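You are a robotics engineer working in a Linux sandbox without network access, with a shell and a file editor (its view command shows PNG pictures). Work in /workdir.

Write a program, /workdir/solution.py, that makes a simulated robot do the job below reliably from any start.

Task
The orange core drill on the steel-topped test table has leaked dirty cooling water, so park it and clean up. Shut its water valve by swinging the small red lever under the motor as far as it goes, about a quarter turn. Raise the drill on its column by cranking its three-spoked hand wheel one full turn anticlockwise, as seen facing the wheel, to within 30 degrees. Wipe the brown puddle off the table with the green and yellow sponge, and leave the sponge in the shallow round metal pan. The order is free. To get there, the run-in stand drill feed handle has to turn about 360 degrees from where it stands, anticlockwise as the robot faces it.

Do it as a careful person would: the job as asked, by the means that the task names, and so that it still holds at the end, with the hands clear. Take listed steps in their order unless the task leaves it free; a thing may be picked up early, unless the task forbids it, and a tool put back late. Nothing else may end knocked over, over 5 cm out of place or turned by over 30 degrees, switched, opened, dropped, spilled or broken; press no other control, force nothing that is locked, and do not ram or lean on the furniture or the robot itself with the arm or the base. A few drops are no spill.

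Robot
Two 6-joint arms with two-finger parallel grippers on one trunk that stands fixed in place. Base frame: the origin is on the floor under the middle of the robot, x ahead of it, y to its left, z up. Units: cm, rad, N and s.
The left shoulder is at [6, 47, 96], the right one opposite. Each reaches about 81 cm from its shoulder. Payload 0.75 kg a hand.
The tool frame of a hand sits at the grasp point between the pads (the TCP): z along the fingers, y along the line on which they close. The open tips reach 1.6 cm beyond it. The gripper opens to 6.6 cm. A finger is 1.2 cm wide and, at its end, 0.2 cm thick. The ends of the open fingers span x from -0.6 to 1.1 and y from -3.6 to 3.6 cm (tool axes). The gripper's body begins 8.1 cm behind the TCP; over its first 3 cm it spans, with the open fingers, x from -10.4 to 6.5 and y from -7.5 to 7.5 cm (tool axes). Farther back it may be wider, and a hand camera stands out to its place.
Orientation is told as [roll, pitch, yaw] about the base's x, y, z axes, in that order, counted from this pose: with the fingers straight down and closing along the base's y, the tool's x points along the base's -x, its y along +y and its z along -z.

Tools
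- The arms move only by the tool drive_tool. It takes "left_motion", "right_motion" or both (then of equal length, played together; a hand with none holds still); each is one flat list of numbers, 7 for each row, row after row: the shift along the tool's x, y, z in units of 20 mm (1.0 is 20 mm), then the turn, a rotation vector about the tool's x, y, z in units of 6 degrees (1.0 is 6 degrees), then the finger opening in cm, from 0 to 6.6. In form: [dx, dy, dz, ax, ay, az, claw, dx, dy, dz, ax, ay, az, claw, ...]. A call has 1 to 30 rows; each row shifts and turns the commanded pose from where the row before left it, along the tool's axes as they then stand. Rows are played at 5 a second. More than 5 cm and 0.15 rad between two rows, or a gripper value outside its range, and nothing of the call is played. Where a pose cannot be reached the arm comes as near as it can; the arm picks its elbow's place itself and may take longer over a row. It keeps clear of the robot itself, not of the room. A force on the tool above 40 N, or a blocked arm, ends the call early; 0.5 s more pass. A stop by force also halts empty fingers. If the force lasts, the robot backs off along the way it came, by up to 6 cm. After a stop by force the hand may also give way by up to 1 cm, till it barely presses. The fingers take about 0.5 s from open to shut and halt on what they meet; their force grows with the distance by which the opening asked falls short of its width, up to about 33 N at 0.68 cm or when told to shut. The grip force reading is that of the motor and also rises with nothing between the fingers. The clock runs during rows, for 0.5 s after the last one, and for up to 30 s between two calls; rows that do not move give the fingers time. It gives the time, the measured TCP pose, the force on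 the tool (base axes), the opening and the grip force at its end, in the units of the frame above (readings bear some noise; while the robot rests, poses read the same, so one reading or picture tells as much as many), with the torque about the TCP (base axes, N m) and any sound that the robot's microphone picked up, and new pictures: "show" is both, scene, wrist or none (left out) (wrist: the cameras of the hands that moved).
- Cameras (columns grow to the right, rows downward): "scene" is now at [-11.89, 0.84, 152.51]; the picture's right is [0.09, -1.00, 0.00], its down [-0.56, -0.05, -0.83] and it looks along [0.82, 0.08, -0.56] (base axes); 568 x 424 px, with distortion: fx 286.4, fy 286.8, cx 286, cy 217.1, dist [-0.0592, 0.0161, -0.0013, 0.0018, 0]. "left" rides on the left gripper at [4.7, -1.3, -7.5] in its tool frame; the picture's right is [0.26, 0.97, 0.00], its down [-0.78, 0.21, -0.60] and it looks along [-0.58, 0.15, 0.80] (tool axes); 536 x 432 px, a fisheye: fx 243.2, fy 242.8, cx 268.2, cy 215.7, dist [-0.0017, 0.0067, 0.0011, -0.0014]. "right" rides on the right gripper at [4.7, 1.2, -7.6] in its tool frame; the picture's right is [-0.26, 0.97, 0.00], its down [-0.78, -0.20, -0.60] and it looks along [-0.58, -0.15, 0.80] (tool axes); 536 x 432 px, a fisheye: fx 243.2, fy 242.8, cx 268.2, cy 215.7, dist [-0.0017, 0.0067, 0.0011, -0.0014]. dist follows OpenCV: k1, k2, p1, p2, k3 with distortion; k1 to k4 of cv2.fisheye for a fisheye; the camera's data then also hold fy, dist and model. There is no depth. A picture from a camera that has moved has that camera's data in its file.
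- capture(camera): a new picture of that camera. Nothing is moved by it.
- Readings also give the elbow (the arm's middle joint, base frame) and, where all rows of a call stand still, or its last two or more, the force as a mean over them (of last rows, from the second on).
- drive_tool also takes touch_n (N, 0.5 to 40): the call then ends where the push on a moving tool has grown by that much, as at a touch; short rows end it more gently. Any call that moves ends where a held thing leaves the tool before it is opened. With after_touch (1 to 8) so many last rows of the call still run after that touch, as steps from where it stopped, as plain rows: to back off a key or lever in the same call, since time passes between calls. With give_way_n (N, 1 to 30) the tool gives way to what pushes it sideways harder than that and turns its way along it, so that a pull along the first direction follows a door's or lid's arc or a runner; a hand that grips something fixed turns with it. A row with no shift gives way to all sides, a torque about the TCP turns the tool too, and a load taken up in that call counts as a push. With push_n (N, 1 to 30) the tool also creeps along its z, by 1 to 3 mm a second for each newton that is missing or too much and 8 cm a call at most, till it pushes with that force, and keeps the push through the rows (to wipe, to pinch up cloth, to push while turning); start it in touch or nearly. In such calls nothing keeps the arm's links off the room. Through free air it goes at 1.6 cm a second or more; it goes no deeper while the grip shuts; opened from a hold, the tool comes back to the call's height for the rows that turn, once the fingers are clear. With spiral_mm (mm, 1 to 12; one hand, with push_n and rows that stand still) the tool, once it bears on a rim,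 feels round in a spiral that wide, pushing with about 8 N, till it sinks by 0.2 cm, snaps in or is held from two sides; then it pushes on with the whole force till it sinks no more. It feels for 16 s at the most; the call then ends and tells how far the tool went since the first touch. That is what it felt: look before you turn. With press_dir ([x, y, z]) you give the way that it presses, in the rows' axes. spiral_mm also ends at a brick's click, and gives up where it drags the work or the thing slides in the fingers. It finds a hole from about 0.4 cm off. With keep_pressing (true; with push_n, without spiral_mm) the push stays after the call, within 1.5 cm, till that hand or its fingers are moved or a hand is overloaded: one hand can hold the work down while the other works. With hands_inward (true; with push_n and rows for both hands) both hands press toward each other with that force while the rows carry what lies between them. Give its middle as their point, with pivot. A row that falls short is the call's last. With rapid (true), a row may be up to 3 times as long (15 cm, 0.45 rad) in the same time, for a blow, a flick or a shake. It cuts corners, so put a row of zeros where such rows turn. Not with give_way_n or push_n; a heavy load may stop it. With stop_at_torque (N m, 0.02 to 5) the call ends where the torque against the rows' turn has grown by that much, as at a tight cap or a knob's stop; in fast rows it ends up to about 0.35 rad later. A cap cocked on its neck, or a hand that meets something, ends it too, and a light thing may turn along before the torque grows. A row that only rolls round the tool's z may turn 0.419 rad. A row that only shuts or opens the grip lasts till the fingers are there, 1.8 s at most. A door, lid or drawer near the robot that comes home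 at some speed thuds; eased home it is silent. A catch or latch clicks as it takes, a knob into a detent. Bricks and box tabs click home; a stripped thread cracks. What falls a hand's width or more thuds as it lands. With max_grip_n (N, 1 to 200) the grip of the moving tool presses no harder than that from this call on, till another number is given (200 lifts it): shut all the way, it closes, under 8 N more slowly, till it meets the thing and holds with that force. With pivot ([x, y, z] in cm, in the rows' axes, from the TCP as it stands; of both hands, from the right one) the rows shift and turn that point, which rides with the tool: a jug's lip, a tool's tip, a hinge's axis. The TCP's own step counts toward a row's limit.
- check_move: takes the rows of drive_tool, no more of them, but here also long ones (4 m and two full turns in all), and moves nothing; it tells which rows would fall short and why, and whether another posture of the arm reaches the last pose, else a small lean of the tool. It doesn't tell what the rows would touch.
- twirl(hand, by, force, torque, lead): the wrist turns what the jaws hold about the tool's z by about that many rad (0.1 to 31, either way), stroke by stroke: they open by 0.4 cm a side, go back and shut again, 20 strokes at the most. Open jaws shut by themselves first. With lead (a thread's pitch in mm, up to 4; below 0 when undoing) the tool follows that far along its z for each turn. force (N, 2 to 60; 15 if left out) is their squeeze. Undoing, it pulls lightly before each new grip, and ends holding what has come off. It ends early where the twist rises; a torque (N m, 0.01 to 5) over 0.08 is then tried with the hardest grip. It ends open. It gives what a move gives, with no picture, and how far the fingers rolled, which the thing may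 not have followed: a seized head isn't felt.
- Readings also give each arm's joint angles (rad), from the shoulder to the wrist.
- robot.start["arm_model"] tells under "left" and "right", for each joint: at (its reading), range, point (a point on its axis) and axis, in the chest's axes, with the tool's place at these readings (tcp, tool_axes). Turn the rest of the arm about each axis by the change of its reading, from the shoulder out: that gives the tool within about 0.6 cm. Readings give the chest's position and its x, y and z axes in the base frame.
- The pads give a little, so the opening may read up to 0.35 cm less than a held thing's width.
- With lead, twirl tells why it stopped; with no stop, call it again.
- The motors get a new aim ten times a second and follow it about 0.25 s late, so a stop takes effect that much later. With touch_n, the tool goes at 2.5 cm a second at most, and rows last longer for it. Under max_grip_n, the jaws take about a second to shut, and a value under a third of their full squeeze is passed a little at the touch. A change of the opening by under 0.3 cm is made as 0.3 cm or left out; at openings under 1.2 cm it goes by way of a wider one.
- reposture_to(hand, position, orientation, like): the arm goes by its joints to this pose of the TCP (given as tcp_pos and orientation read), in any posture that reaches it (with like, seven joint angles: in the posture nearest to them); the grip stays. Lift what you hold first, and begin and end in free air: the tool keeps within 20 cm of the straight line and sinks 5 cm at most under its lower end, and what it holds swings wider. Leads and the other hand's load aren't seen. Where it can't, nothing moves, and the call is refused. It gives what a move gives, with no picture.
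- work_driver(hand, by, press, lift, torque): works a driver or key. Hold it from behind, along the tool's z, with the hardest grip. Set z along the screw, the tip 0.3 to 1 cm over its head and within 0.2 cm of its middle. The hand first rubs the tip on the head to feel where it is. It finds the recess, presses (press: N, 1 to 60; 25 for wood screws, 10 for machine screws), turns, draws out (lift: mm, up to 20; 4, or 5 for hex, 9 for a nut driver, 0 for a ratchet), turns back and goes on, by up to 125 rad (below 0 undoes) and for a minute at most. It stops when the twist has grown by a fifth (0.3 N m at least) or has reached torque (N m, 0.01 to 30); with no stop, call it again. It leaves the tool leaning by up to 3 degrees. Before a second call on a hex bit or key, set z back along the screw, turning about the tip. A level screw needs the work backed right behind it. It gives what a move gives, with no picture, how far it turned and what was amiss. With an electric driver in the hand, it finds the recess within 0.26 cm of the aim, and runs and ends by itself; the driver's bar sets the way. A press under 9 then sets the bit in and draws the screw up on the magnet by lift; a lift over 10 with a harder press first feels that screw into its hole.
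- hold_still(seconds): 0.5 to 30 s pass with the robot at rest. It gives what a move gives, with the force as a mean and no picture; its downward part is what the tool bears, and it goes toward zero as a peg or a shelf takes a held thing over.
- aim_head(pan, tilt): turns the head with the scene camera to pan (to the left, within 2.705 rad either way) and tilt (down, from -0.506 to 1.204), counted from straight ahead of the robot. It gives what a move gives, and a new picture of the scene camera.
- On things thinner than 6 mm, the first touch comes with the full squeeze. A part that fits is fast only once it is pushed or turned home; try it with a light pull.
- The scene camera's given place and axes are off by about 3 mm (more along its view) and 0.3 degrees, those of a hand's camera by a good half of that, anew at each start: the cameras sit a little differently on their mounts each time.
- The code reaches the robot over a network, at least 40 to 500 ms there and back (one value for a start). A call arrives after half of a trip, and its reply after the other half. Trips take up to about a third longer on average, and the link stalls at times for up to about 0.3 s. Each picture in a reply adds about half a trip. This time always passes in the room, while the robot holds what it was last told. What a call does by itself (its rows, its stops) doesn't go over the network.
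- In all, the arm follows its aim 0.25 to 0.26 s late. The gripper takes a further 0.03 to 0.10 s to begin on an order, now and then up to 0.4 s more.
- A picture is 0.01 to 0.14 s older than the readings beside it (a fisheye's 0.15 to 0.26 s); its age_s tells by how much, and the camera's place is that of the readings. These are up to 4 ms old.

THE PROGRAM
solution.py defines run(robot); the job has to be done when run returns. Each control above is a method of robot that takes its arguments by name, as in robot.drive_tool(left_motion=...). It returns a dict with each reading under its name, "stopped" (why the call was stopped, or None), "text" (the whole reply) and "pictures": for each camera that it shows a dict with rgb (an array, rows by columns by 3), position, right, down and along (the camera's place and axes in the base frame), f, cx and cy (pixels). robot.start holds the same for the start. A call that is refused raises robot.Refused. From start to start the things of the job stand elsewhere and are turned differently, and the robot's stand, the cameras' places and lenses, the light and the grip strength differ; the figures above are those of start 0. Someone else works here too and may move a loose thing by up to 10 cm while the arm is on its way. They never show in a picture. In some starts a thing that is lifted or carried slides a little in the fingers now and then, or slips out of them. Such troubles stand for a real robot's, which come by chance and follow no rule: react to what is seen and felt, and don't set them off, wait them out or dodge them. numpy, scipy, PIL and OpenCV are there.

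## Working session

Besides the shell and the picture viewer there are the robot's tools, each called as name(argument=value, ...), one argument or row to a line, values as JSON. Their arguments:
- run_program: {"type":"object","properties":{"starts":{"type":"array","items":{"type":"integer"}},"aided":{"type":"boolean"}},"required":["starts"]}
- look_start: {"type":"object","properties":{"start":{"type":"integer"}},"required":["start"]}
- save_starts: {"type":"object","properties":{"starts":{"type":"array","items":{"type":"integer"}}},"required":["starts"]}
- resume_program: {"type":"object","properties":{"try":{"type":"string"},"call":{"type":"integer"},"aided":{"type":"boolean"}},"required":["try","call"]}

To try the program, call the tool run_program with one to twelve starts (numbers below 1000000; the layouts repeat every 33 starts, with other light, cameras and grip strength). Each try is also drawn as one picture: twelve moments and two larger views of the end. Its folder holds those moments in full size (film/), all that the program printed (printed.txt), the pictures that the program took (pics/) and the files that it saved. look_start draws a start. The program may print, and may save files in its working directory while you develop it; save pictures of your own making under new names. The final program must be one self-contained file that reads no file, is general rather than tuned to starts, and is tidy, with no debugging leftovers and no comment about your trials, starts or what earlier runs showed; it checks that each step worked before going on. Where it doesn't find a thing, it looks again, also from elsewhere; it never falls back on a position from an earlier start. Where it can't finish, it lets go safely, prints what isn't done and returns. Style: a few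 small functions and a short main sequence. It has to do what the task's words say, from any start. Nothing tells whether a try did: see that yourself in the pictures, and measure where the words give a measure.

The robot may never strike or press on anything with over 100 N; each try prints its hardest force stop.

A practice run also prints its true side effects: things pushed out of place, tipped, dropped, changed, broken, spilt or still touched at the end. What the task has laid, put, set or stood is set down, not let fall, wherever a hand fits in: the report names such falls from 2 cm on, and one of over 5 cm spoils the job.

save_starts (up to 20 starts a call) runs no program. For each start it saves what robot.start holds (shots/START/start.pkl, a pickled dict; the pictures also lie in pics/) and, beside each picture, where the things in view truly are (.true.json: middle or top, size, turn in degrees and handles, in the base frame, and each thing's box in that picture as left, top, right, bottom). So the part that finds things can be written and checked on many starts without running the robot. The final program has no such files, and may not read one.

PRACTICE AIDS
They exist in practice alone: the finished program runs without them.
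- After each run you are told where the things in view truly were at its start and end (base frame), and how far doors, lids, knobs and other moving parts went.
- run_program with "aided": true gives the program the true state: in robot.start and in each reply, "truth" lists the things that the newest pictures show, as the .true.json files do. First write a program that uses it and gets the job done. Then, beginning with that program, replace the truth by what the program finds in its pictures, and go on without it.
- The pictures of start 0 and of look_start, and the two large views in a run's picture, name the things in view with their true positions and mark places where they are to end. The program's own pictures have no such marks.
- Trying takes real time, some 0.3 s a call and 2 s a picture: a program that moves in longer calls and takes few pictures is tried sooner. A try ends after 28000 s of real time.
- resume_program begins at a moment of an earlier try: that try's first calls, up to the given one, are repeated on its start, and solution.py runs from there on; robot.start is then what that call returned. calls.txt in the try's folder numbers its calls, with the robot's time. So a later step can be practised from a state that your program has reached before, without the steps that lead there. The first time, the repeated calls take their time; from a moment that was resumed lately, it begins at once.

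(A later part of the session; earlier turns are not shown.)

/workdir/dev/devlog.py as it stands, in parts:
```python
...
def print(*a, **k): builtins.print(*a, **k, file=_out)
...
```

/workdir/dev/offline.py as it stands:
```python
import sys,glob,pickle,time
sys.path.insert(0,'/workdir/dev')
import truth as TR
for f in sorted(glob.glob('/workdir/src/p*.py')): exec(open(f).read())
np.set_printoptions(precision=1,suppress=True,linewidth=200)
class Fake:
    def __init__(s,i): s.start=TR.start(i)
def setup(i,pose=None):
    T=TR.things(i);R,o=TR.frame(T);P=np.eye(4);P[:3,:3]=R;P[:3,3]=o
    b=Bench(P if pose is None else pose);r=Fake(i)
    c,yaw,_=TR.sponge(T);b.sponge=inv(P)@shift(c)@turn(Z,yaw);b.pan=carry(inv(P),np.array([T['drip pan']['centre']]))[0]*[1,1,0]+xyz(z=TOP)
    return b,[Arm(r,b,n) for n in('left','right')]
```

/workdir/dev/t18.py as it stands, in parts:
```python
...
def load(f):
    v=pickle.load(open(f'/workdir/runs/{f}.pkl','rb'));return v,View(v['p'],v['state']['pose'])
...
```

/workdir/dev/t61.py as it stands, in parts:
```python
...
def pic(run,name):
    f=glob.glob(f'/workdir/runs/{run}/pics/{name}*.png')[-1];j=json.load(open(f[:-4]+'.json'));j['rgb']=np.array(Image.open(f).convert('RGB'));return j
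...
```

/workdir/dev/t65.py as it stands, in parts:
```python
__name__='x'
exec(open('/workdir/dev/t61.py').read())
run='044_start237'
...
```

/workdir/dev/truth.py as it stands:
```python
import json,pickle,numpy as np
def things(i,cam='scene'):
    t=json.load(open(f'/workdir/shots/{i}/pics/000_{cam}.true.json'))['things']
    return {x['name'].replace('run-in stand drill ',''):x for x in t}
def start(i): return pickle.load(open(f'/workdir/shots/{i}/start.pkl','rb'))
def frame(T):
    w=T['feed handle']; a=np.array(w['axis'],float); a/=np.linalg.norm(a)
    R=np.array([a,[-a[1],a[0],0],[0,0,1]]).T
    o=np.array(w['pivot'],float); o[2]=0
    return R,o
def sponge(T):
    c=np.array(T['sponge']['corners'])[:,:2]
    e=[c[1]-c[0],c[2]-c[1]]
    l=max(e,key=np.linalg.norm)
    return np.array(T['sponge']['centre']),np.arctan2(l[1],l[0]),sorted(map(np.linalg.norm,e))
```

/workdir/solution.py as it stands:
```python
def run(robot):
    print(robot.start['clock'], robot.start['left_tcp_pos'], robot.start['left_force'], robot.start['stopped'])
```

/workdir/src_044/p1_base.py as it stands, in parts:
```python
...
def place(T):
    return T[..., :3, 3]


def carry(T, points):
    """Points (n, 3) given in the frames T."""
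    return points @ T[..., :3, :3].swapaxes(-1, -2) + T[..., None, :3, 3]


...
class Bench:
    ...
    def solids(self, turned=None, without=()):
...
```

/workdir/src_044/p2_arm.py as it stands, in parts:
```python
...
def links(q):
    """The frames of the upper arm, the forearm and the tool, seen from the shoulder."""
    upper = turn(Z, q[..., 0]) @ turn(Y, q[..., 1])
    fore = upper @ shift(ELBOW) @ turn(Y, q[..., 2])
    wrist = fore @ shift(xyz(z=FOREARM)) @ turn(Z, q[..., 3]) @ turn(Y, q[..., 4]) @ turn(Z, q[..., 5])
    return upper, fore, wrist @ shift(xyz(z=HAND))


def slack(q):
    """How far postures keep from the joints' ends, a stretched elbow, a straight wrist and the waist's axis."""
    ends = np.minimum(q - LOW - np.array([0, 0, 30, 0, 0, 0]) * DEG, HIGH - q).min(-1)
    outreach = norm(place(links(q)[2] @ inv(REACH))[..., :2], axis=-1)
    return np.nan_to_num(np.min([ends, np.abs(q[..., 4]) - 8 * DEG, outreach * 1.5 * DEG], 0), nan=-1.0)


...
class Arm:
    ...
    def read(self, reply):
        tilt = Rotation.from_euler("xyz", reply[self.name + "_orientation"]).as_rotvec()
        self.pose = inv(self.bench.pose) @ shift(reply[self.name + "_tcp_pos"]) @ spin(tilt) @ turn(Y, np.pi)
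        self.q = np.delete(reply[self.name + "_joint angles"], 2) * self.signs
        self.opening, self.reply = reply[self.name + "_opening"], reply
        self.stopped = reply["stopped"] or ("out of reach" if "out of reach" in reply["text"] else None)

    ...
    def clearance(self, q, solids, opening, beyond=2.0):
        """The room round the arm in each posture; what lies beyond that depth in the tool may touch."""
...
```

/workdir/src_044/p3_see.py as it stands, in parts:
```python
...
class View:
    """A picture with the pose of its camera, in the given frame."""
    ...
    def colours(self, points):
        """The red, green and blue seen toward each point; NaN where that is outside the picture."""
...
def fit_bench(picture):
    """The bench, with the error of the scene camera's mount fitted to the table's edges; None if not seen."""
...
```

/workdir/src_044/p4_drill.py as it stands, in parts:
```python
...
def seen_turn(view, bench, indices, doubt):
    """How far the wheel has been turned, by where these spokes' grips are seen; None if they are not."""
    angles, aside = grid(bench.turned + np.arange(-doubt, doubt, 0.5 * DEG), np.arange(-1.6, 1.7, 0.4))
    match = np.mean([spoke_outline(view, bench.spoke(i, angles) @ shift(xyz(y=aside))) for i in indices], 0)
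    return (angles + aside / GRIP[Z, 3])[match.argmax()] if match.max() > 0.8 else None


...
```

```bash
cd /workdir; cat src/p7* src/p8* src/p9*
```

```text
# ---------------------------------------------------------------- planning the work with the sponge

PINCH, SPREAD, CARRY, DEPTH = 3.6, 4.0, 4.6, 2.45
CORNER = shift(xyz(0.85, 0, 1.6))
ALL_ROUND = np.arange(0, 360, 10) * DEG
OUTLINE = xyz(*grid(np.linspace(-4.6, 4.6, 5), np.linspace(-3.1, 3.1, 4)), 1.2)


def holding(tilt, height=-DEPTH):
    """The poses, in the sponge's frame, of a tool on its way to hold it: the fingertips that high over its top."""
    back = shift(xyz(z=-np.add(height, DEPTH) / np.cos(tilt)))
    return shift(xyz(-0.3, 0, SPONGE[Z] / 2 - DEPTH)) @ turn(Y, np.pi - tilt) @ inv(CORNER) @ back


def pressing(yaw, tilt):
    """The poses of a tool whose fingertips rest on the sponge's top, in the sponge's frame."""
    return turn(Z, yaw) @ shift(xyz(0.5, 0, SPONGE[Z] / 2)) @ turn(Y, np.pi - tilt) @ inv(TIP)


def sponge_room(bench, paths):
    """The least room round the sponge on each path of frames."""
    points = carry(paths, OUTLINE)
    room = np.minimum(gap(points, bench.solids(without=["sponge"])), gap(carry(bench.pose, points), TRUNK) + 1)
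    return room.min((-1, -2))


def wipes(stain):
    """Paths of a sponge that goes sideways over the near part of the stain and back over the far part."""
    paths = []
    for facing in turn(Z, ALL_ROUND):
        seen = carry(inv(facing), stain)
        (near, right, _), (far, left, _) = seen.min(0) + xyz(3.0, -0.5), seen.max(0) - xyz(3.0, 0.8)
        paths.append(facing @ shift(xyz([near, near, far, far], [right, left, left, right], TOP + SPONGE[Z] / 2)))
    return np.array(paths)


def lays(bench):
    """Paths, of one frame each, of a sponge that lies in the pan: in its middle, unless the trunk overhangs that."""
    offsets = xyz(*grid([-1.1, 0, 1.1], [-1.1, 0, 1.1]))
    room = np.minimum(gap(carry(bench.pose, bench.pan + offsets + xyz(z=6)), TRUNK), 4.5)
    spot = bench.pan + offsets[np.argmax(room - 0.1 * norm(offsets, axis=1))]
    return shift(spot + xyz(z=SPONGE[Z] / 2 + 0.3)) @ turn(Z, ALL_ROUND[:, None])


def ferrying(start, goals, bow):
    """The frames of a sponge on a bowed way to over each goal, just high enough to pass the pan's rim."""
    share = np.linspace(1, 0, 5)[:, None]
    back, yaw = (place(start) - place(goals))[:, None] * xyz(1, 1), twist(inv(goals) @ start)[:, Z, None]
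    by = back * share + np.cross([0, 0, bow], back) * np.sin(np.pi * share)
    return lifted(shift(by) @ goals[:, None] @ turn(Z, yaw * share.T), CARRY)


def rate_held(arm, tilt, paths):
    """How freely the held sponge can follow each path."""
    ease = arm.rate(paths @ holding(tilt), arm.bench.solids(without=["sponge"]), PINCH, beyond=-2)
    return ease + 0.05 * np.minimum(sponge_room(arm.bench, paths), 0)


def rate_onward(arm, tilt, paths, later=1.0):
    """For each heading of the held sponge: the worth of the best of these paths that it is readily turned to."""
    return maximum_filter1d(np.minimum(rate_held(arm, tilt, paths), later), 13, mode="wrap")


def plan_ferry(arm, tilt, start, paths):
    """The way there and the frames of the best of these paths, from which the pan can still be reached."""
    enough, plans = np.minimum(3 * rate_onward(arm, tilt, lays(arm.bench)), 0.7), []
    for bow in (0, -0.35, 0.35):
        ways = ferrying(start, paths[:, 0], bow)
        worth = np.minimum(rate_held(arm, tilt, np.concatenate([ways, paths], 1)), enough)
        worth -= 0.1 * norm(twist(inv(start) @ paths[:, 0]), axis=1) + 0.15 * abs(bow)
        plans += zip(worth, ways, paths)
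    return max(plans, key=lambda plan: plan[0])[1:]


def plan_holds(arm, sponges):
    """For each frame of the sponge: the worth, the end and the tilt of the best way to take it."""
    bench, plans = arm.bench, []
    onward = shift((bench.puddle.mean(0) - place(sponges))[:, None] * xyz(1, 1) * xyz(*[[0, 0, 0.2, 0.4]] * 3))
    free = (sponge_room(bench, lifted(onward @ sponges[:, None], [2, CARRY, CARRY, CARRY])) + 0.5) / 2
    for tilt in np.arange(15, 36, 5) * DEG:
        rest = rate_onward(arm, tilt, wipes(bench.puddle), rate_onward(arm, tilt, lays(bench)))
        for end in (0, np.pi):
            paths = sponges[:, None] @ turn(Z, end) @ holding(tilt, [6, 2, -DEPTH])
            pick = np.minimum(arm.rate(paths, bench.solids(without=["sponge"]), WIDE, beyond=-2), free)
            later = np.interp(twist(sponges)[:, Z] + end, ALL_ROUND, rest, period=2 * np.pi)
            worth = 0.8 * np.minimum(pick, 3 * later) + 0.2 * np.minimum(pick, later)
            plans.append(np.broadcast_arrays(worth, end, tilt))
    plans = np.array(plans)
    return plans[plans[:, 0].argmax(0), :, np.arange(len(sponges))]


def plan_nudge(arm):
    """The frames in which the sponge is slid and turned to where it is easier to take, and the tool's pose on it."""
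    bench = arm.bench
    x, y, yaw = grid([-2.5, -1.2, 0, 1.2], np.arange(-9, 4, 3), np.arange(-75, 76, 15) * DEG)
    shifts = shift(xyz(x, y)[:, None] * np.array([0, 0.4, 0.7, 0.9, 1])[:, None])
    paths = shifts @ bench.sponge @ turn(Z, yaw[:, None] * np.array([0, 0.1, 0.4, 0.7, 1]))
    clear = sponge_room(bench, paths) > min(0.3, sponge_room(bench, bench.sponge[None]) - 0.1)
    clear &= place(paths)[:, -1, Y] < max(LEFT - 4, place(bench.sponge)[Y] + 0.1)
    paths, effort = paths[clear], norm([2 * x, y, 4 * yaw], axis=0)[clear]
    worth = np.clip(plan_holds(arm, paths[:, -1])[:, 0], 0, 0.65)
    worth -= 0.012 * effort + 0.03 * (worth < 0.2) * norm(place(paths[:, -1]) - bench.puddle.mean(0), axis=1)
    presses = pressing(*grid(ALL_ROUND, [25 * DEG, 35 * DEG, 45 * DEG]))
    for k in np.argsort(-worth)[:40]:
        poses = np.concatenate([paths[k, :1] @ presses[:, None] @ STAND_OFF, paths[k] @ presses[:, None]], 1)
        ease = arm.rate(poses, bench.solids(without=["sponge"]), SPREAD, beyond=-1)
        if ease.max() > 0.1:
            return paths[k], presses[ease.argmax()]
    raise Failed("the sponge is out of reach")
# ---------------------------------------------------------------- cleaning up

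def lookouts(arm):
    """Takes the arm home, then to places over the table, and gives the pictures that can be had from each."""
    for spot in (None, xyz(-14, 50, TOP), xyz(-20, 38, TOP), xyz(-10, 58, TOP)):
        if spot is None:
            arm.go_home()
        else:
            poses = shift(spot) @ pressing(*grid(ALL_ROUND, [0, 15 * DEG, 30 * DEG])) @ shift(xyz(z=-20))
            ease = arm.rate(poses[:, None], arm.bench.solids(), WIDE)
            if ease.max() <= 0:
                continue
            arm.travel(poses[ease.argmax()])
        yield scene_view(arm.robot, arm.bench)
        yield hand_view(arm)


def survey(arm):
    """Finds where the sponge and the pan are now and, the first time, the puddle."""
    missing = {"sponge": seen_sponge, "pan": seen_pan, **({"puddle": seen_puddle} if arm.bench.puddle is None else {})}
    for view in lookouts(arm):
        for name, find in list(missing.items()):
            found = find(view)
            if found is not None:
                setattr(arm.bench, name, found)
                del missing[name]
        if not missing:
            return
    raise Failed(f"the {' and the '.join(missing)} could not be found")


def seen_dirt(arm):
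    """The brown water that is left where the puddle was; None if there is none."""
    points = np.vstack(seen_stains(scene_view(arm.robot, arm.bench)) + [np.empty((0, 3))])
    points = points[gap(points, balls(arm.bench.puddle[::25], 0)) < 1.5]
    return points if len(points) > 50 else None


def approach(arm, sponge, look):
    """Comes to this pose in the sponge's frame, and gives that frame as the arm's camera tells it."""
    arm.travel(sponge @ look)
    view = hand_view(arm)
    seen = seen_sponge(view)
    if seen is not None:
        moved, yaw = place(seen - sponge), wrap(twist(inv(sponge) @ seen)[Z], np.pi)
        if norm(moved) < 4 and abs(yaw) < 15 * DEG:
            return fit_sponge(view, shift(moved) @ sponge @ turn(Z, yaw))
    raise Failed("the sponge is no longer where it was")


def nudge(arm):
    """Slides and turns the sponge under the fingertips."""
    frames, press = plan_nudge(arm)
    felt = approach(arm, frames[0], lifted(press @ STAND_OFF, 1))
    path = shift(place(felt - frames[0])) @ frames @ press
    arm.grip(SPREAD)
    arm.move(lifted(path[0], 0.5), 0.4)
    arm.glide(*lifted(path, -1.7), step=0.8)
    arm.move(lifted(arm.pose, 4), 1.0)


def touches_pan(bench):
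    return norm((carry(bench.sponge, OUTLINE) - bench.pan)[:, :2], axis=1).min() < PAN_RADIUS + 1.3


def rake(arm):
    """Draws a sponge that may lean on the pan's rim off it, to the side where most of it lies."""
    bench = arm.bench
    out = (place(bench.sponge) - bench.pan) * xyz(1, 1)
    inward, outward = ([3, 3, 1, -1], [8, 2.2, 1, 0.7]), ([1, 1, 7, 13.5], [8, 2.6, 2.6, 1.3])
    radii, heights = inward if norm(out) < PAN_RADIUS else outward
    line = shift(bench.pan + np.outer(radii, unit(out)) + xyz(z=heights))
    paths = line @ pressing(*grid(ALL_ROUND, [0, 15 * DEG, 30 * DEG]))[:, None]
    path = paths[arm.rate(paths, bench.solids(without=["sponge"]), WIDE, beyond=-2).argmax()]
    arm.travel(path[0])
    arm.grip(2.0)
    for pose in [*path, lifted(path[-1], 5)]:
        arm.move(pose, 0.6)


def check_hold(arm):
    if arm.reply[arm.name + "_grip_force"] < 4.5:
        raise Failed("the sponge is not held")


def sink(arm, sponge, pose):
    """Steers the fingertips to their place at this pose in the sponge's frame, and gives that frame as seen then."""
    by = place((sponge @ pose - arm.pose) @ CORNER)
    by -= arm.pose[:3, Z] * min(by @ arm.pose[:3, Z], 0)  # drawing back would bring the joints' backlash into play
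    arm.glide(arm.pointing(shift(by) @ arm.pose), step=0.5)
    return fit_sponge(hand_view(arm), sponge)


def take(arm, end, tilt):
    """Grips the sponge. The jaws barely span it, and a finger that catches on its edge would roll it over.

    Gives the shift from where things are to where the arm reckons them."""
    sponge = arm.bench.sponge @ turn(Z, end)
    felt = approach(arm, sponge, holding(tilt, 6))
    arm.move(felt @ holding(tilt, 3.5), 0.4)
    for step, height in enumerate([2, 1, 0.35, 0.35, 0.35]):
        felt = sink(arm, felt, holding(tilt, height))
        if step > 1 and abs(place(inv(felt) @ arm.pose @ CORNER)[Y]) < 0.06:
            break
    if norm(twist(inv(felt) @ sink(arm, felt, holding(tilt, -1.3)))) > 3 * DEG:
        raise Failed("a finger caught on the sponge's edge")
    arm.glide(arm.pointing(felt @ holding(tilt)), step=0.5)
    arm.grip(PINCH)
    check_hold(arm)
    return shift(place(felt - sponge))


def ferry(arm, tilt, error, paths):
    """Carries the held sponge to over the start of the best of these paths, and gives the tool's poses on that path."""
    way, path = plan_ferry(arm, tilt, inv(error) @ arm.pose @ inv(holding(tilt)), paths)
    for pose in error @ way @ holding(tilt):
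        if not arm.move(pose, 0.7):
            raise Failed("the sponge could not be carried")
        check_hold(arm)
    return error @ path @ holding(tilt)


def wipe(arm, path):
    """Rubs the sponge twice round the path, pressed lightly onto the table."""
    arm.move(path[0], 0.5)
    for pose in lifted(np.r_[path, path], -1.3):
        if not arm.glide(pose, step=1.2):
            arm.glide(pose, step=1.2)
        check_hold(arm)
    arm.bench.wiped = True


def over_pan(arm, tilt, error):
    """Carries the sponge over the pan, wherever that is seen now, and gives the tool's pose for laying it in."""
    bench = arm.bench
    for _ in range(4):
        goal = ferry(arm, tilt, error, lays(bench))[0]
        moved = pan_offset(hand_view(arm), bench.pan + place(error))
        if norm(moved) < 1.2:
            return shift(moved) @ goal
        bench.pan = bench.pan + moved
    raise Failed("the pan was not found")


def stir(arm):
    """Moves the fingertips once round a small circle."""
    circle = shift(1.3 * xyz(np.cos(ALL_ROUND[::4]), np.sin(ALL_ROUND[::4]))) @ arm.pose
    arm.glide(*map(arm.pointing, circle), arm.aim)


def lies_flat(arm, sponge):
    with suppress(Failed):
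        return norm(twist(inv(sponge) @ fit_sponge(hand_view(arm), sponge))[:2]) < 9 * DEG
    return False


def lay(arm, tilt, goal):
    """Sets the sponge down in the pan. Stirring gets it off the rim and leaves room all round for letting go."""
    arm.move(lifted(goal, 3.5), 0.3)
    arm.move(goal, 0.5)
    sponge = arm.pose @ inv(holding(tilt))
    stir(arm)
    arm.let_go()
    for _ in range(3):
        if lies_flat(arm, sponge):
            return
        arm.grip(SPREAD)
        arm.move(sponge @ holding(tilt, -1.2), 0.5, step=0.6)
        stir(arm)
        arm.move(lifted(arm.pose, 4), 1.0)
        arm.grip(WIDE)
    raise Failed("the sponge does not lie flat in the pan")


def use_sponge(arm, dirt, end, tilt):
    """Takes the sponge, wipes until the table is clean and lays the sponge in the pan, or else back on the table."""
    error = take(arm, end, tilt)
    low = place(arm.pose)[Z]
    try:
        for _ in range(3):
            if dirt is not None:
                wipe(arm, ferry(arm, tilt, error, wipes(dirt)))
            goal = over_pan(arm, tilt, error)
            dirt = seen_dirt(arm)
            if dirt is None:
                break
    except Failed:
        check_hold(arm)
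        with suppress(Failed):
            ferry(arm, tilt, error, wipes(arm.bench.puddle))
        arm.move(lifted(arm.pose, low - place(arm.pose)[Z]))
        raise
    lay(arm, tilt, goal)


def clean_up(arm):
    """Looks and acts by turns, till the table is seen clean and the sponge in the pan."""
    bench, laid, mishap = arm.bench, False, None
    for attempt in range(10):
        survey(arm)
        covered = gap(bench.puddle, balls(place(bench.sponge)[None], 4)).min() < 0
        dirt = seen_dirt(arm) if bench.wiped and not covered else bench.puddle
        if laid and dirt is None and norm((place(bench.sponge) - bench.pan)[:2]) < 3:
            return
        worth, *hold = plan_holds(arm, bench.sponge[None])[0]
        try:
            laid = False
            if mishap and touches_pan(bench):
                rake(arm)
            elif worth < max(0.35 - 0.08 * attempt, 0.05):
                nudge(arm)
            else:
                use_sponge(arm, dirt, *hold)
                laid = True
            mishap = None
        except Failed as failure:
            mishap = failure
        arm.let_go()
    raise Failed(mishap or "the table is not clean, or the sponge not in the pan")
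# ---------------------------------------------------------------- the job

def scene_pictures(robot):
    yield robot.start["pictures"]["scene"]
    for pan in (0.0, 0.4, -0.4, 0.8, -0.8):
        yield robot.aim_head(pan=pan, tilt=0.6)["pictures"]["scene"]


def find_bench(robot):
    """The bench with its hand wheel, looked for with the head turned other ways if they are not seen at first."""
    for picture in scene_pictures(robot):
        bench = fit_bench(picture)
        phase = bench and seen_turn(View(picture, bench.pose, bench.mount), bench, range(3), 60 * DEG)
        if phase is not None:
            bench.phase = phase
            return bench
    return None


def nearest(arms, x, y):
    return min(arms, key=lambda arm: norm(place(arm.shoulder)[:2] - [x, y]))


def carry_out(step, arm, what):
    """Does one step; where it fails, lets go and tries once more, then tells what is not done."""
    for first in (True, False):
        try:
            return step(arm)
        except (Failed, arm.robot.Refused) as failure:
            print(f"Trying again to {what}: {failure}." if first else f"NOT DONE: could not {what}: {failure}.")
        with suppress(Failed, arm.robot.Refused):
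            arm.let_go()


def run(robot):
    bench = find_bench(robot)
    if bench is None:
        print("NOT DONE: nothing of the job, as the table with the drill was not found.")
        return
    arms = [Arm(robot, bench, name) for name in ("left", "right")]
    at_drill, at_puddle = nearest(arms, -25, 0), nearest(arms, -15, 50)
    carry_out(raise_drill, at_drill, "raise the drill")
    carry_out(shut_valve, at_drill, "shut the water valve")
    carry_out(Arm.go_home, at_drill, "take the hand clear of the drill")
    carry_out(clean_up, at_puddle, "wipe up and leave the sponge in the pan")
    carry_out(Arm.go_home, at_puddle, "take the hand clear of the table")
```

```bash
cd /workdir; cat dev/devlog.py dev/t61.py dev/pf.py dev/ed.py dev/brief.sh; ls runs | tail -30; ls runs/044_start309 | head -30
```

```text
import pickle, sys, builtins, time as _time
np.set_printoptions(precision=1, suppress=True, linewidth=220)
LOG, VIEWS = [], [0]
_T0 = _time.time()
_out = open('log.txt', 'w', buffering=1)
def print(*a, **k): builtins.print(*a, **k, file=_out)
say = builtins.print
def TRUTH(r):
    t = r.get('truth') or []
    return {x['name'].replace('run-in stand drill ', ''): x for x in (t['things'] if isinstance(t, dict) else t)}
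def WHO(n=2):
    f = sys._getframe(n); names = []
    while f and len(names) < 6 and f.f_code.co_name != 'run':
        names.append(f.f_code.co_name); f = f.f_back
    return '<'.join(n for n in names if n not in ('glide', 'play', 'note', 'keep', 'swing'))
def facts(bench, T, who):
    tr = ''
    if ('stroke' in who or 'raise' in who) and 'feed handle' in T: tr = 'wheel %.0f' % T['feed handle']['now']
    elif 'valve' in who or 'lever' in who: tr = 'valve %s' % T.get('water valve', {}).get('now')
    elif 'sponge' in T:
        c = np.array(T['sponge']['corners']); e = max([c[1] - c[0], c[2] - c[1]], key=lambda v: norm(v[:2]))
        e = inv(bench.pose)[:3, :3] @ e
        tr = 'sp %s %.0f' % (carry(inv(bench.pose), np.array([T['sponge']['centre']]))[0], wrap(np.arctan2(e[1], e[0]), np.pi) / DEG)
    if 'drip pan' in T and not tr.startswith(('wheel', 'valve')): tr += ' pan %s' % carry(inv(bench.pose), np.array([T['drip pan']['centre']]))[0][:2]
    return tr
_play = Arm.play
_swing = Arm.swing
def swing(s, q):
    n, q0 = len(LOG), s.q
    ok = _swing(s, q)
    if len(LOG) > n: print('   REFUSED, by rows', ok, q0 / DEG, q / DEG)
    return note(s, [s.tool(q)], ok)
Arm.swing = swing
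def play(s, poses, claw=None, **kw):
    return note(s, poses, _play(s, poses, claw, **kw))
def note(s, poses, ok):
    r = s.reply; who = WHO(1)
    F = inv(s.bench.pose)[:3, :3] @ r[s.name + '_force']
    LOG.append(dict(h=s.name, who=who, r={k: v for k, v in r.items() if k != 'pictures'}, aim=poses[-1], pose=s.pose, q=s.q, qaim=s.joints(poses[-1]), bench=s.bench.pose, mount=s.bench.mount, turned=s.bench.turned, claw=float(s.claw), state={k: v for k, v in vars(s.bench).items()}))
    pickle.dump(LOG, open('log.pkl', 'wb'))
    stop = (s.stopped or '').replace('out of reach','STOP short').replace('the force on the tool passed its limit', 'F').replace('stopped in row', 'STOP').replace('(%s hand)' % s.name, '').split('(the read')[0]
    print('%5.1f %s %-18s n%d' % (r['clock'], s.name[0], who[:18], len(poses)), place(s.pose), 'lag', place(poses[-1]) - place(s.pose), 'F', F.round().astype(int), 'op %.1f' % s.opening, (np.nan_to_num(s.q) / DEG).round().astype(int), facts(s.bench, TRUTH(r), who), stop[:70])
    return ok
Arm.play = play
def keep(robot, bench, camera, arm=None):
    r = robot.capture(camera=camera); who = WHO(2); VIEWS[0] += 1
    p = r['pictures'][camera]
    pickle.dump(dict(p=p, who=who, truth=TRUTH(r), state=dict(vars(bench)), pose=arm and arm.pose, mount=arm and arm.mount, opening=arm and arm.opening), open('view_%03d.pkl' % VIEWS[0], 'wb'))
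    print('      view %d %s %s' % (VIEWS[0], camera, who), facts(bench, TRUTH(r), who))
    return p
def scene_view(robot, bench): return View(keep(robot, bench, 'scene'), bench.pose, bench.mount)
def hand_view(arm): return View(keep(arm.robot, arm.bench, arm.name, arm), arm.bench.pose, arm.mount)
def traced(name, show):
    f = globals()[name]
    def keep(*a, **k):
        try: r = f(*a, **k)
        except Failed as e:
            print('   FAILED', name, e); raise
        if show: print('   >', name, None if r is None else show(r, *a))
        return r
    globals()[name] = keep
yaw_of = lambda T: wrap(twist(T)[Z], np.pi) / DEG
traced('seen_turn', lambda r, *a: '%.1f' % (r / DEG))
traced('seen_lever', lambda r, v, p: '%s %.1f' % (r[0] - p, r[1] / DEG))
traced('seen_sponge', lambda r, *a: '%s %.0f' % (place(r), yaw_of(r)))
traced('fit_sponge', lambda r, v, s: '%s %s' % (place(inv(s) @ r), twist(inv(s) @ r) / DEG))
traced('seen_pan', lambda r, *a: r)
traced('pan_offset', lambda r, *a: r)
traced('seen_puddle', lambda r, *a: len(r))
traced('seen_dirt', lambda r, *a: '%d %s' % (len(r), r.mean(0)))
traced('lies_flat', lambda r, *a: r)
traced('plan_nudge', lambda r, *a: '%s %.0f' % (place(r[0][-1] - r[0][0]), twist(inv(r[0][0]) @ r[0][-1])[Z] / DEG))
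traced('sink', lambda r, arm, *a: place(inv(r) @ arm.pose @ CORNER).round(2).tolist())
for _n in ('use_sponge', 'nudge', 'rake'): traced(_n, None)
traced('touches_pan', lambda r, *a: r)
_plan_holds = plan_holds
def plan_holds(arm, s):
    r = _plan_holds(arm, s)
    if len(s) == 1: print('   > hold %.2f end %.0f tilt %.0f' % (r[0][0], r[0][1] / DEG, r[0][2] / DEG))
    return r
exec(open('/workdir/dev/offline.py').read())
import json
from PIL import Image
def pic(run,name):
    f=glob.glob(f'/workdir/runs/{run}/pics/{name}*.png')[-1];j=json.load(open(f[:-4]+'.json'));j['rgb']=np.array(Image.open(f).convert('RGB'));return j
if __name__=='__main__':
    run='044_start309'
    b=fit_bench(pic(run,'000_scene'));print(b.pose)
    for f in sorted(glob.glob(f'/workdir/runs/{run}/pics/*_scene.png'))[5:]:
        n=f.split('/')[-1][:-4];v=View(pic(run,n),b.pose,b.mount);p=seen_pan(v);s=seen_sponge(v)
        print(n,p,None if p is None else carry(b.pose,p[None])[0],None if s is None else (place(s),round(twist(s)[2]/DEG)))
"""pf.py run cols crop names... -> pics/m.png (the program's own pictures; scene pictures cropped to x0,y0,x1,y1)"""
import sys,numpy as np,cv2
from PIL import Image
run,cols,crop=sys.argv[1],int(sys.argv[2]),[int(x) for x in sys.argv[3].split(',')];ims=[]
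import glob
for k in sys.argv[4:]:
    f=glob.glob(f'/workdir/runs/{run}/pics/{k}*.png')[-1] if k[0].isdigit() else sorted(glob.glob(f'/workdir/runs/{run}/film/*'))[int(k[1:])]
    im=np.array(Image.open(f).convert('RGB'))
    if '_left' not in f and '_right' not in f: im=im[crop[1]:crop[3],crop[0]:crop[2]]
    im=cv2.resize(im,(400,320),interpolation=cv2.INTER_CUBIC).copy()
    cv2.putText(im,f.split('/')[-1],(2,314),0,0.5,(255,0,0),1);ims.append(im)
while len(ims)%cols: ims.append(ims[0]*0)
Image.fromarray(np.vstack([np.hstack(ims[k:k+cols]) for k in range(0,len(ims),cols)])).save('/workdir/pics/m.png')
def sub(f,a,b,n=1):
    f='/workdir/src/'+f;s=open(f).read(); assert s.count(a)>=1,(f,a); open(f,'w').write(s.replace(a,b) if n==0 else s.replace(a,b,n))
def span(f,a,b,new):
    f='/workdir/src/'+f;s=open(f).read(); i=s.index(a); j=s.index(b,i) if b else len(s); open(f,'w').write(s[:i]+new+s[j:])
#!/bin/bash
# brief.sh glob: one line of notable events per run
for r in /workdir/runs/$1; do echo "${r##*/}: $(grep -E "REFUSED|Trying|NOT|FAILED (use|nudge)|plan_nudge|pan_offset|> hold|seen_dirt [0-9]|lies_flat F|seen_turn None|seen_lever None|STOP short" $r/log.txt | sed -E 's/^ *> //; s/.*(r|l) ([a-z_]+)<.*STOP short/short(\2)/; s/ *REFUSED.*/REFUSED/; s/ end [0-9]+ tilt [0-9]+//; s/seen_dirt ([0-9]+).*/dirt \1/; s/plan_nudge.*/nudge/; s/pan_offset/pan/; s/ +/ /g' | cut -c1-90 | tr '\n' ';')"; done
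040_start7
041_start105
041_start138
041_start171
041_start51
041_start53
041_start72
041_start86
041_start94
042_start72
043_start105
043_start138
043_start40
043_start53
043_start72
043_start94
044_start204
044_start226
044_start237
044_start300
044_start301
044_start302
044_start305
044_start309
044_start315
044_start317
045_start309
046_start309
047_start309
048_start309
calls.txt
film
film.png
pics
printed.txt
solution.py
```

```bash
cd /workdir; python3 dev/mk.py final; cmp solution.py dev/solution_044.py && echo same; python3 - <<'E'
import glob,numpy as np,cv2
from PIL import Image
ims=[]
for r in sorted(glob.glob('runs/044_*')):
    f=sorted(glob.glob(r+'/film/*'))
    print(r,[x.split('/')[-1] for x in f][-3:])
E
```

```text
same
runs/044_start204 ['09_236s.png', '10_265s.png', '11_294s.png']
runs/044_start226 ['09_262s.png', '10_310s.png', '11_338s.png']
runs/044_start237 ['09_195s.png', '10_238s.png', '11_250s.png']
runs/044_start300 ['09_181s.png', '10_224s.png', '11_233s.png']
runs/044_start301 ['09_213s.png', '10_240s.png', '11_257s.png']
runs/044_start302 ['09_199s.png', '10_235s.png', '11_258s.png']
runs/044_start305 ['09_218s.png', '10_255s.png', '11_278s.png']
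runs/044_start309 ['09_472s.png', '10_525s.png', '11_560s.png']
runs/044_start315 ['09_190s.png', '10_220s.png', '11_238s.png']
runs/044_start317 ['09_198s.png', '10_226s.png', '11_245s.png']
```

```bash
cd /workdir; cat > dev/ends.py <<'E'
"""ends.py glob -> pics/m.png: first and last scene picture of each run, the table's cleaning corner seen from above"""
import sys
exec(open('/workdir/dev/t61.py').read().split("if __name__")[0])
ims=[]
for r in sorted(glob.glob('/workdir/runs/'+sys.argv[1])):
    run=r.split('/')[-1]
    b=fit_bench(pic(run,'000_scene'))
    last=sorted(glob.glob(r+'/pics/*_scene.png'))[-1].split('/')[-1][:-4]
    pair=[]
    for n in('000_scene',last):
        v=View(pic(run,n),b.pose,b.mount)
        x,y=np.meshgrid(np.arange(3,NEAR-4,-0.22),np.arange(LEFT+4,12,-0.22),indexing='ij')
        im=np.uint8(np.nan_to_num(np.moveaxis(v.colours(xyz(x,y,TOP)),0,-1))).copy()
        cv2.putText(im,run[4:]+' '+n[:3],(2,12),0,0.45,(255,0,0),1);pair.append(im)
    ims.append(np.vstack(pair))
while len(ims)%5: ims.append(ims[0]*0)
Image.fromarray(np.vstack([np.hstack(ims[k:k+5]) for k in range(0,len(ims),5)])).save('/workdir/pics/m.png')
E
python3 dev/ends.py '044_*'
```

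```text
(no output)
```

View /workdir/pics/m.png

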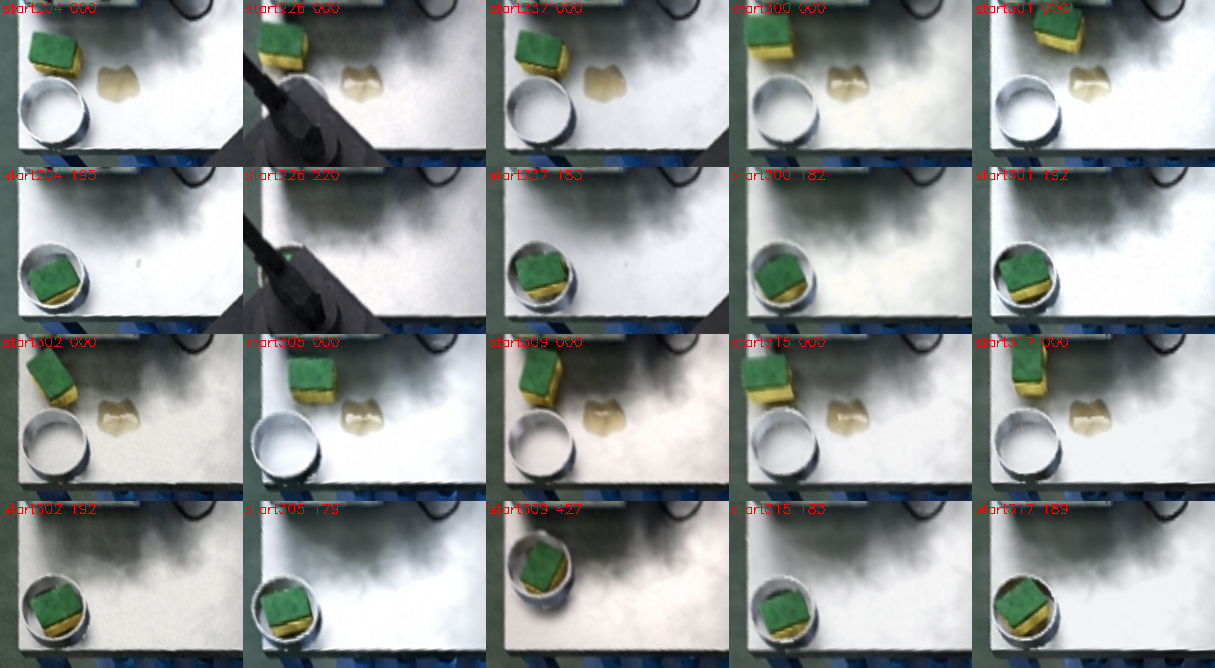

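```bash
cd /workdir; cat dev/offline.py; python3 - <<'E'
import glob,pickle,numpy as np
for r in sorted(glob.glob('runs/04[0-3]_*')):
    try: L=pickle.load(open(r+'/log.pkl','rb'))
    except Exception as e: continue
    out=[];last=None
    for k,e in enumerate(L):
        t=e['r'].get('truth') or []
        T={x['name'].replace('run-in stand drill ',''):x for x in (t['things'] if isinstance(t,dict) else t)}
        if 'feed handle' in T:
            w=T['feed handle']['now']
            if last is not None and abs(w-last)>0.4 and 'stroke' not in e['who']: out.append((k,e['h'][0],e['who'][:25],last,w))
            last=w
    print(r[5:],last,out)
E
```

```text
import sys,glob,pickle,time
sys.path.insert(0,'/workdir/dev')
import truth as TR
for f in sorted(glob.glob('/workdir/src/p*.py')): exec(open(f).read())
np.set_printoptions(precision=1,suppress=True,linewidth=200)
class Fake:
    def __init__(s,i): s.start=TR.start(i)
def setup(i,pose=None):
    T=TR.things(i);R,o=TR.frame(T);P=np.eye(4);P[:3,:3]=R;P[:3,3]=o
    b=Bench(P if pose is None else pose);r=Fake(i)
    c,yaw,_=TR.sponge(T);b.sponge=inv(P)@shift(c)@turn(Z,yaw);b.pan=carry(inv(P),np.array([T['drip pan']['centre']]))[0]*[1,1,0]+xyz(z=TOP)
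    return b,[Arm(r,b,n) for n in('left','right')]
040_start0 0.1 []
040_start1 0.1 []
040_start10 0.1 []
040_start13 0.1 []
040_start14 0.1 []
040_start7 0.1 []
041_start105 3.0 [(51, 'r', 'push_lever<shut_valve<car', 0.3, 0.8), (64, 'r', 'travel<go_home<carry_out', 1.8, 3.0)]
041_start138 2.1 [(67, 'r', 'travel<go_home<carry_out', 1.5, 2.1)]
041_start171 -351.0 [(71, 'r', 'travel<shut_valve<carry_o', -353.8, -351.9), (82, 'r', 'push_lever<shut_valve<car', -351.9, -351.4)]
041_start51 -355.7 [(51, 'r', 'push_lever<shut_valve<car', -356.4, -355.8)]
041_start53 -364.4 [(55, 'r', 'push_lever<shut_valve<car', -365.1, -364.5)]
041_start72 -354.2 [(130, 'r', 'travel<approach<take<use_', -353.5, -354.2)]
041_start86 -361.5 [(56, 'r', 'push_lever<shut_valve<car', -363.0, -362.5)]
041_start94 -351.6 [(54, 'l', 'push_lever<shut_valve<car', -352.4, -351.8)]
042_start72 -119.8 [(2, 'r', 'crank', -14.6, -38.0), (3, 'r', 'crank', -38.0, -63.7), (4, 'r', 'crank', -63.7, -91.0), (5, 'r', 'crank', -91.0, -120.0)]
043_start105 -353.7 []
043_start138 -354.5 []
043_start40 -351.5 []
043_start53 -363.3 []
043_start72 -352.7 []
043_start94 -352.4 []
```

```bash
cd /workdir; python3 - <<'E'
import glob,pickle,numpy as np
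for r in ['041_start105','041_start171','041_start72','043_start105','043_start72']:
    L=pickle.load(open('runs/'+r+'/log.pkl','rb'))
    out=[];last=None
    for k,e in enumerate(L):
        t=e['r'].get('truth') or []
        T={x['name'].replace('run-in stand drill ',''):x for x in (t['things'] if isinstance(t,dict) else t)}
        if 'feed handle' in T:
            w=T['feed handle']['now']
            if 'stroke' not in e['who'] and (last is None or abs(w-last)>0.25): out.append('%.0fs %s %.1f'%(e['r']['clock'],e['who'].split('<')[-2][:6] if '<' in e['who'] else '',w));last=w
    print(r,len(L),'; '.join(out))
E
cat runs/044_start237/calls.txt | cut -c1-70 | sed -n '93,170p' | awk '{printf "%s %s %s | ", $1,$2,substr($4,1,12)}'; head -3 runs/044_start237/calls.txt | cut -c1-300
```

```text
041_start105 139 7s let_go 0.1; 78s shut_v 0.8; 82s shut_v 1.1; 85s shut_v 1.4; 91s shut_v 1.7; 105s go_hom 3.0
041_start171 160 160s shut_v -353.8; 176s shut_v -351.9; 198s shut_v -351.4; 206s shut_v -351.0
041_start72 176 145s shut_v -354.8; 170s shut_v -354.5; 173s shut_v -354.2; 184s shut_v -353.7; 230s take -354.2
043_start105 53 11s  0.1
043_start72 49 11s  0.1
93 166.7 capture | 94 168.7 reposture_to | 95 170.0 reposture_to | 96 171.3 reposture_to | 97 172.5 reposture_to | 98 172.7 capture | 99 174.2 drive_tool | 100 175.6 drive_tool | 101 175.7 capture | 102 177.0 drive_tool | 103 177.2 capture | 104 178.3 drive_tool | 105 178.4 capture | 106 179.9 drive_tool | 107 180.0 capture | 108 181.4 drive_tool | 109 183.0 drive_tool | 110 185.1 drive_tool | 111 187.3 drive_tool | 112 189.6 drive_tool | 113 191.8 drive_tool | 114 194.0 drive_tool | 115 195.1 drive_tool | 116 196.1 drive_tool | 117 196.9 drive_tool | 118 197.9 drive_tool | 119 199.1 drive_tool | 120 200.9 drive_tool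 | 121 203.7 drive_tool | 122 205.0 drive_tool | 123 207.4 drive_tool | 124 208.6 drive_tool | 125 211.1 drive_tool | 126 212.3 drive_tool | 127 214.7 drive_tool | 128 216.9 drive_tool | 129 218.5 drive_tool | 130 220.2 drive_tool | 131 221.8 drive_tool | 132 223.4 drive_tool | 133 224.5 drive_tool | 134 224.6 capture | 135 225.5 capture | 136 226.8 drive_tool | 137 228.4 drive_tool | 138 229.2 drive_tool | 139 232.3 drive_tool | 140 233.7 drive_tool | 141 235.2 drive_tool | 142 237.8 drive_tool | 143 237.9 capture | 144 239.1 drive_tool | 145 240.4 drive_tool | 146 243.0 drive_tool | 147 244.4 reposture_to | 148 245.6 reposture_to | 149 246.8 reposture_to | 150 248.0 reposture_to | 151 249.3 reposture_to | 152 249.5 capture | 153 250.0 capture | 1 0.7 s capture
2 3.7 s reposture_to
3 10.5 s drive_tool
```

```bash
cd /workdir; cat > dev/t62.py <<'E'
exec(open('/workdir/dev/offline.py').read())
for run,i in(('041_start72',6),):
    L=pickle.load(open(f'/workdir/runs/{run}/log.pkl','rb'))
    b,arms=setup(i,L[0]['bench']);a=arms[1]
    for k,e in enumerate(L):
        if not any(w in e['who'] for w in('clean','use_sp','take','nudge','ferry','wipe','lay')) or e['h']!='right': continue
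        for n,v in e['state'].items(): setattr(b,n,v)
        S=b.solids()[len(FIXTURES):len(FIXTURES)+len(CARRIAGE)+21]
        upper,fore,tool=(a.shoulder@T for T in links(e['q']))
        pts=np.concatenate([carry(upper,xyz([0,0,0,6],0,[18,24,30,30])),carry(fore,xyz(z=[5,10,15,20,25]))])
        g=gap(pts,S)-3.8
        t=e['r'].get('truth') or []
        T={x['name'].replace('run-in stand drill ',''):x for x in (t['things'] if isinstance(t,dict) else t)}
        print(k,'%.0f'%e['r']['clock'],e['who'][:14],'%.1f pt%d'%(g.min(),g.argmin()),'%.1f'%a.clearance(e['q'],S,6.6),T.get('feed handle',{}).get('now'),end=' | ')
E
python3 dev/t62.py
```

```text
113 207 travel<approac 7.9 pt7 1.9 -353.5 | 114 208 travel<approac 9.0 pt8 6.7 -353.5 | 115 209 travel<approac 7.8 pt6 7.8 -353.5 | 116 211 travel<approac 6.6 pt4 6.6 -353.5 | 117 212 move<take<use_ 6.9 pt3 6.9 -353.5 | 118 214 sink<take 6.7 pt3 6.7 -353.5 | 119 215 sink<take 6.7 pt3 6.7 -353.5 | 120 216 sink<take 6.7 pt3 6.7 -353.5 | 121 217 sink<take 7.0 pt3 7.0 -353.5 | 122 219 let_go<clean_u 7.0 pt3 7.0 -353.5 | 123 220 grip<let_go<cl 7.0 pt3 7.0 -353.5 | 124 223 let_go<clean_u 6.8 pt3 6.8 -353.5 | 129 229 travel<approac 8.3 pt7 1.5 -353.5 | 130 230 travel<approac 9.3 pt8 7.0 -354.2 | 131 232 travel<approac 7.2 pt6 7.2 -354.2 | 132 233 travel<approac 6.7 pt4 6.7 -354.2 | 133 234 move<take<use_ 7.0 pt4 7.0 -354.2 | 134 236 sink<take 6.7 pt3 6.7 -354.2 | 135 237 sink<take 6.6 pt3 6.6 -354.2 | 136 238 sink<take 6.6 pt3 6.6 -354.2 | 137 240 sink<take 6.5 pt3 6.5 -354.2 | 138 241 take<use_spong 6.6 pt3 6.6 -354.2 | 139 242 grip<take<use_ 6.6 pt3 6.6 -354.2 | 140 244 move<ferry<use 5.7 pt3 5.7 -354.2 | 141 245 move<ferry<use 5.8 pt3 5.8 -354.2 | 142 248 move<ferry<use 8.7 pt4 8.2 -354.2 | 143 252 move<ferry<use 11.1 pt4 8.2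 -354.2 | 144 255 move<ferry<use 12.8 pt4 8.2 -354.2 | 145 259 move<ferry<use 13.4 pt4 8.2 -354.2 | 146 260 move<wipe<use_ 13.4 pt3 8.2 -354.2 | 147 261 move<wipe<use_ 13.3 pt3 8.2 -354.2 | 148 262 wipe<use_spong 13.3 pt3 8.2 -354.2 | 149 264 wipe<use_spong 11.3 pt1 8.2 -354.2 | 150 266 wipe<use_spong 10.8 pt1 8.2 -354.2 | 151 268 wipe<use_spong 10.9 pt3 8.2 -354.2 | 152 269 wipe<use_spong 11.5 pt4 8.2 -354.2 | 153 270 wipe<use_spong 12.9 pt3 8.2 -354.2 | 154 273 wipe<use_spong 11.3 pt1 8.2 -354.2 | 155 274 wipe<use_spong 10.9 pt1 8.2 -354.2 | 156 276 wipe<use_spong 11.6 pt4 8.2 -354.2 | 157 279 move<ferry<ove 11.7 pt4 8.2 -354.2 | 158 281 move<ferry<ove 13.2 pt4 8.2 -354.2 | 159 282 move<ferry<ove 13.2 pt4 8.2 -354.2 | 160 284 move<ferry<ove 14.1 pt3 8.2 -354.2 | 161 287 move<ferry<ove 14.5 pt3 8.2 -354.2 | 162 289 move<ferry<ove 14.3 pt1 8.2 -354.2 | 163 291 move<lay<use_s 14.3 pt1 8.2 -354.2 | 164 292 move<lay<use_s 14.0 pt1 8.2 -354.2 | 165 295 stir<lay<use_s 14.0 pt1 8.2 -354.2 | 166 297 let_go<lay<use 14.0 pt1 8.2 -354.2 | 167 298 grip<let_go<la 14.0 pt1 8.2 -354.2 | 168 301 let_go<lay<use 14.4 pt1 8.2 -354.2 | 169 302 let_go<clean_u 14.4 pt1 8.2 -354.2 | 170 303 grip<let_go<cl 14.5 pt1 8.2 -354.2 | 171 306 let_go<clean_u 14.8 pt3 8.2 -354.2 | 
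```

```bash
cd /workdir; cat > dev/t63.py <<'E'
exec(open('/workdir/dev/offline.py').read())
for i in range(33):
    b,arms=setup(i)
    P=TR.start(i)['pictures']['scene'];f=fit_bench(P);b.phase=seen_turn(View(P,f.pose,f.mount),f,range(3),60*DEG)
    out=[]
    for a in arms:
        for t in(0,FULL_TURN):
            out.append(a.clearance(a.home,b.solids(t),6.6))
    a=arms[1];b.turned=FULL_TURN
    alt=[a.clearance(a.home+np.array(d)*DEG,b.solids(),6.6) for d in([0,-10,0,0,0,0],[0,-20,10,0,0,0],[0,-20,20,0,0,0],[20,0,0,0,0,0],[-20,0,0,0,0,0])]
    if min(out)<8: print(i,np.array(out),np.array(alt),place(a.shoulder),place(a.tool(a.home)))
E
python3 dev/t63.py
```

```text
6 [8.2 8.2 4.9 1.7] [ 3.   4.6  5.3  7.  -4.1] [-32.5  -4.8  96. ] [-15.5  12.2 115.9]
```

```bash
cd /workdir; cat > dev/t63.py <<'E'
exec(open('/workdir/dev/offline.py').read())
for i in (6,):
    b,arms=setup(i)
    P=TR.start(i)['pictures']['scene'];f=fit_bench(P);b.phase=seen_turn(View(P,f.pose,f.mount),f,range(3),60*DEG)
    a=arms[1];b.turned=FULL_TURN
    print(place(inv(b.pose)@View(P).pose),a.home/DEG)
    for d in([0,-10,10,0,0,0],[0,-10,0,0,0,0],[0,-10,10,0,0,0],[0,-10,5,0,5,0],[5,-10,10,0,0,0],[8,0,0,0,0,0]):
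        q=a.home+np.outer(range(5),d)*DEG
        print(d,a.clearance(q,b.solids(),6.6),place(a.tool(q[3])),slack(q[-1])/DEG)
E
python3 dev/t63.py; python3 dev/pf.py 044_start237 2 0,0,568,424 117 183; python3 -c "
from PIL import Image
import glob
a=[Image.open(glob.glob('/workdir/runs/044_start237/pics/%s_scene.png'%n)[0]) for n in('117','183')]
m=Image.new('RGB',(1136,424));m.paste(a[0],(0,0));m.paste(a[1],(568,0));m.save('/workdir/pics/m.png')"
```

```text
[-75.9  10.5 152.3] [  0.1 -19.3  90.7  -0.2 108.9  -0.2]
[0, -10, 10, 0, 0, 0] [1.7 3.6 5.3 7.7 4.5] [-25.8   1.9 109.7] 8.544091160237176
[0, -10, 0, 0, 0, 0] [1.7 3.  4.3 8.2 8.2] [-24.8   2.9 125.3] 10.664025004499262
[0, -10, 10, 0, 0, 0] [1.7 3.6 5.3 7.7 4.5] [-25.8   1.9 109.7] 8.544091160237176
[0, -10, 5, 0, 5, 0] [1.7 3.3 5.7 8.2 8.2] [-28.2  -0.6 116.7] -2.9192768543694876
[5, -10, 10, 0, 0, 0] [1.7 5.2 7.1 8.2 4.5] [-27.8   3.4 109.7] 8.544091160237171
[8, 0, 0, 0, 0, 0] [1.7 3.6 5.8 8.2 8.2] [-23.9  17.6 115.9] 17.0807231456305
```

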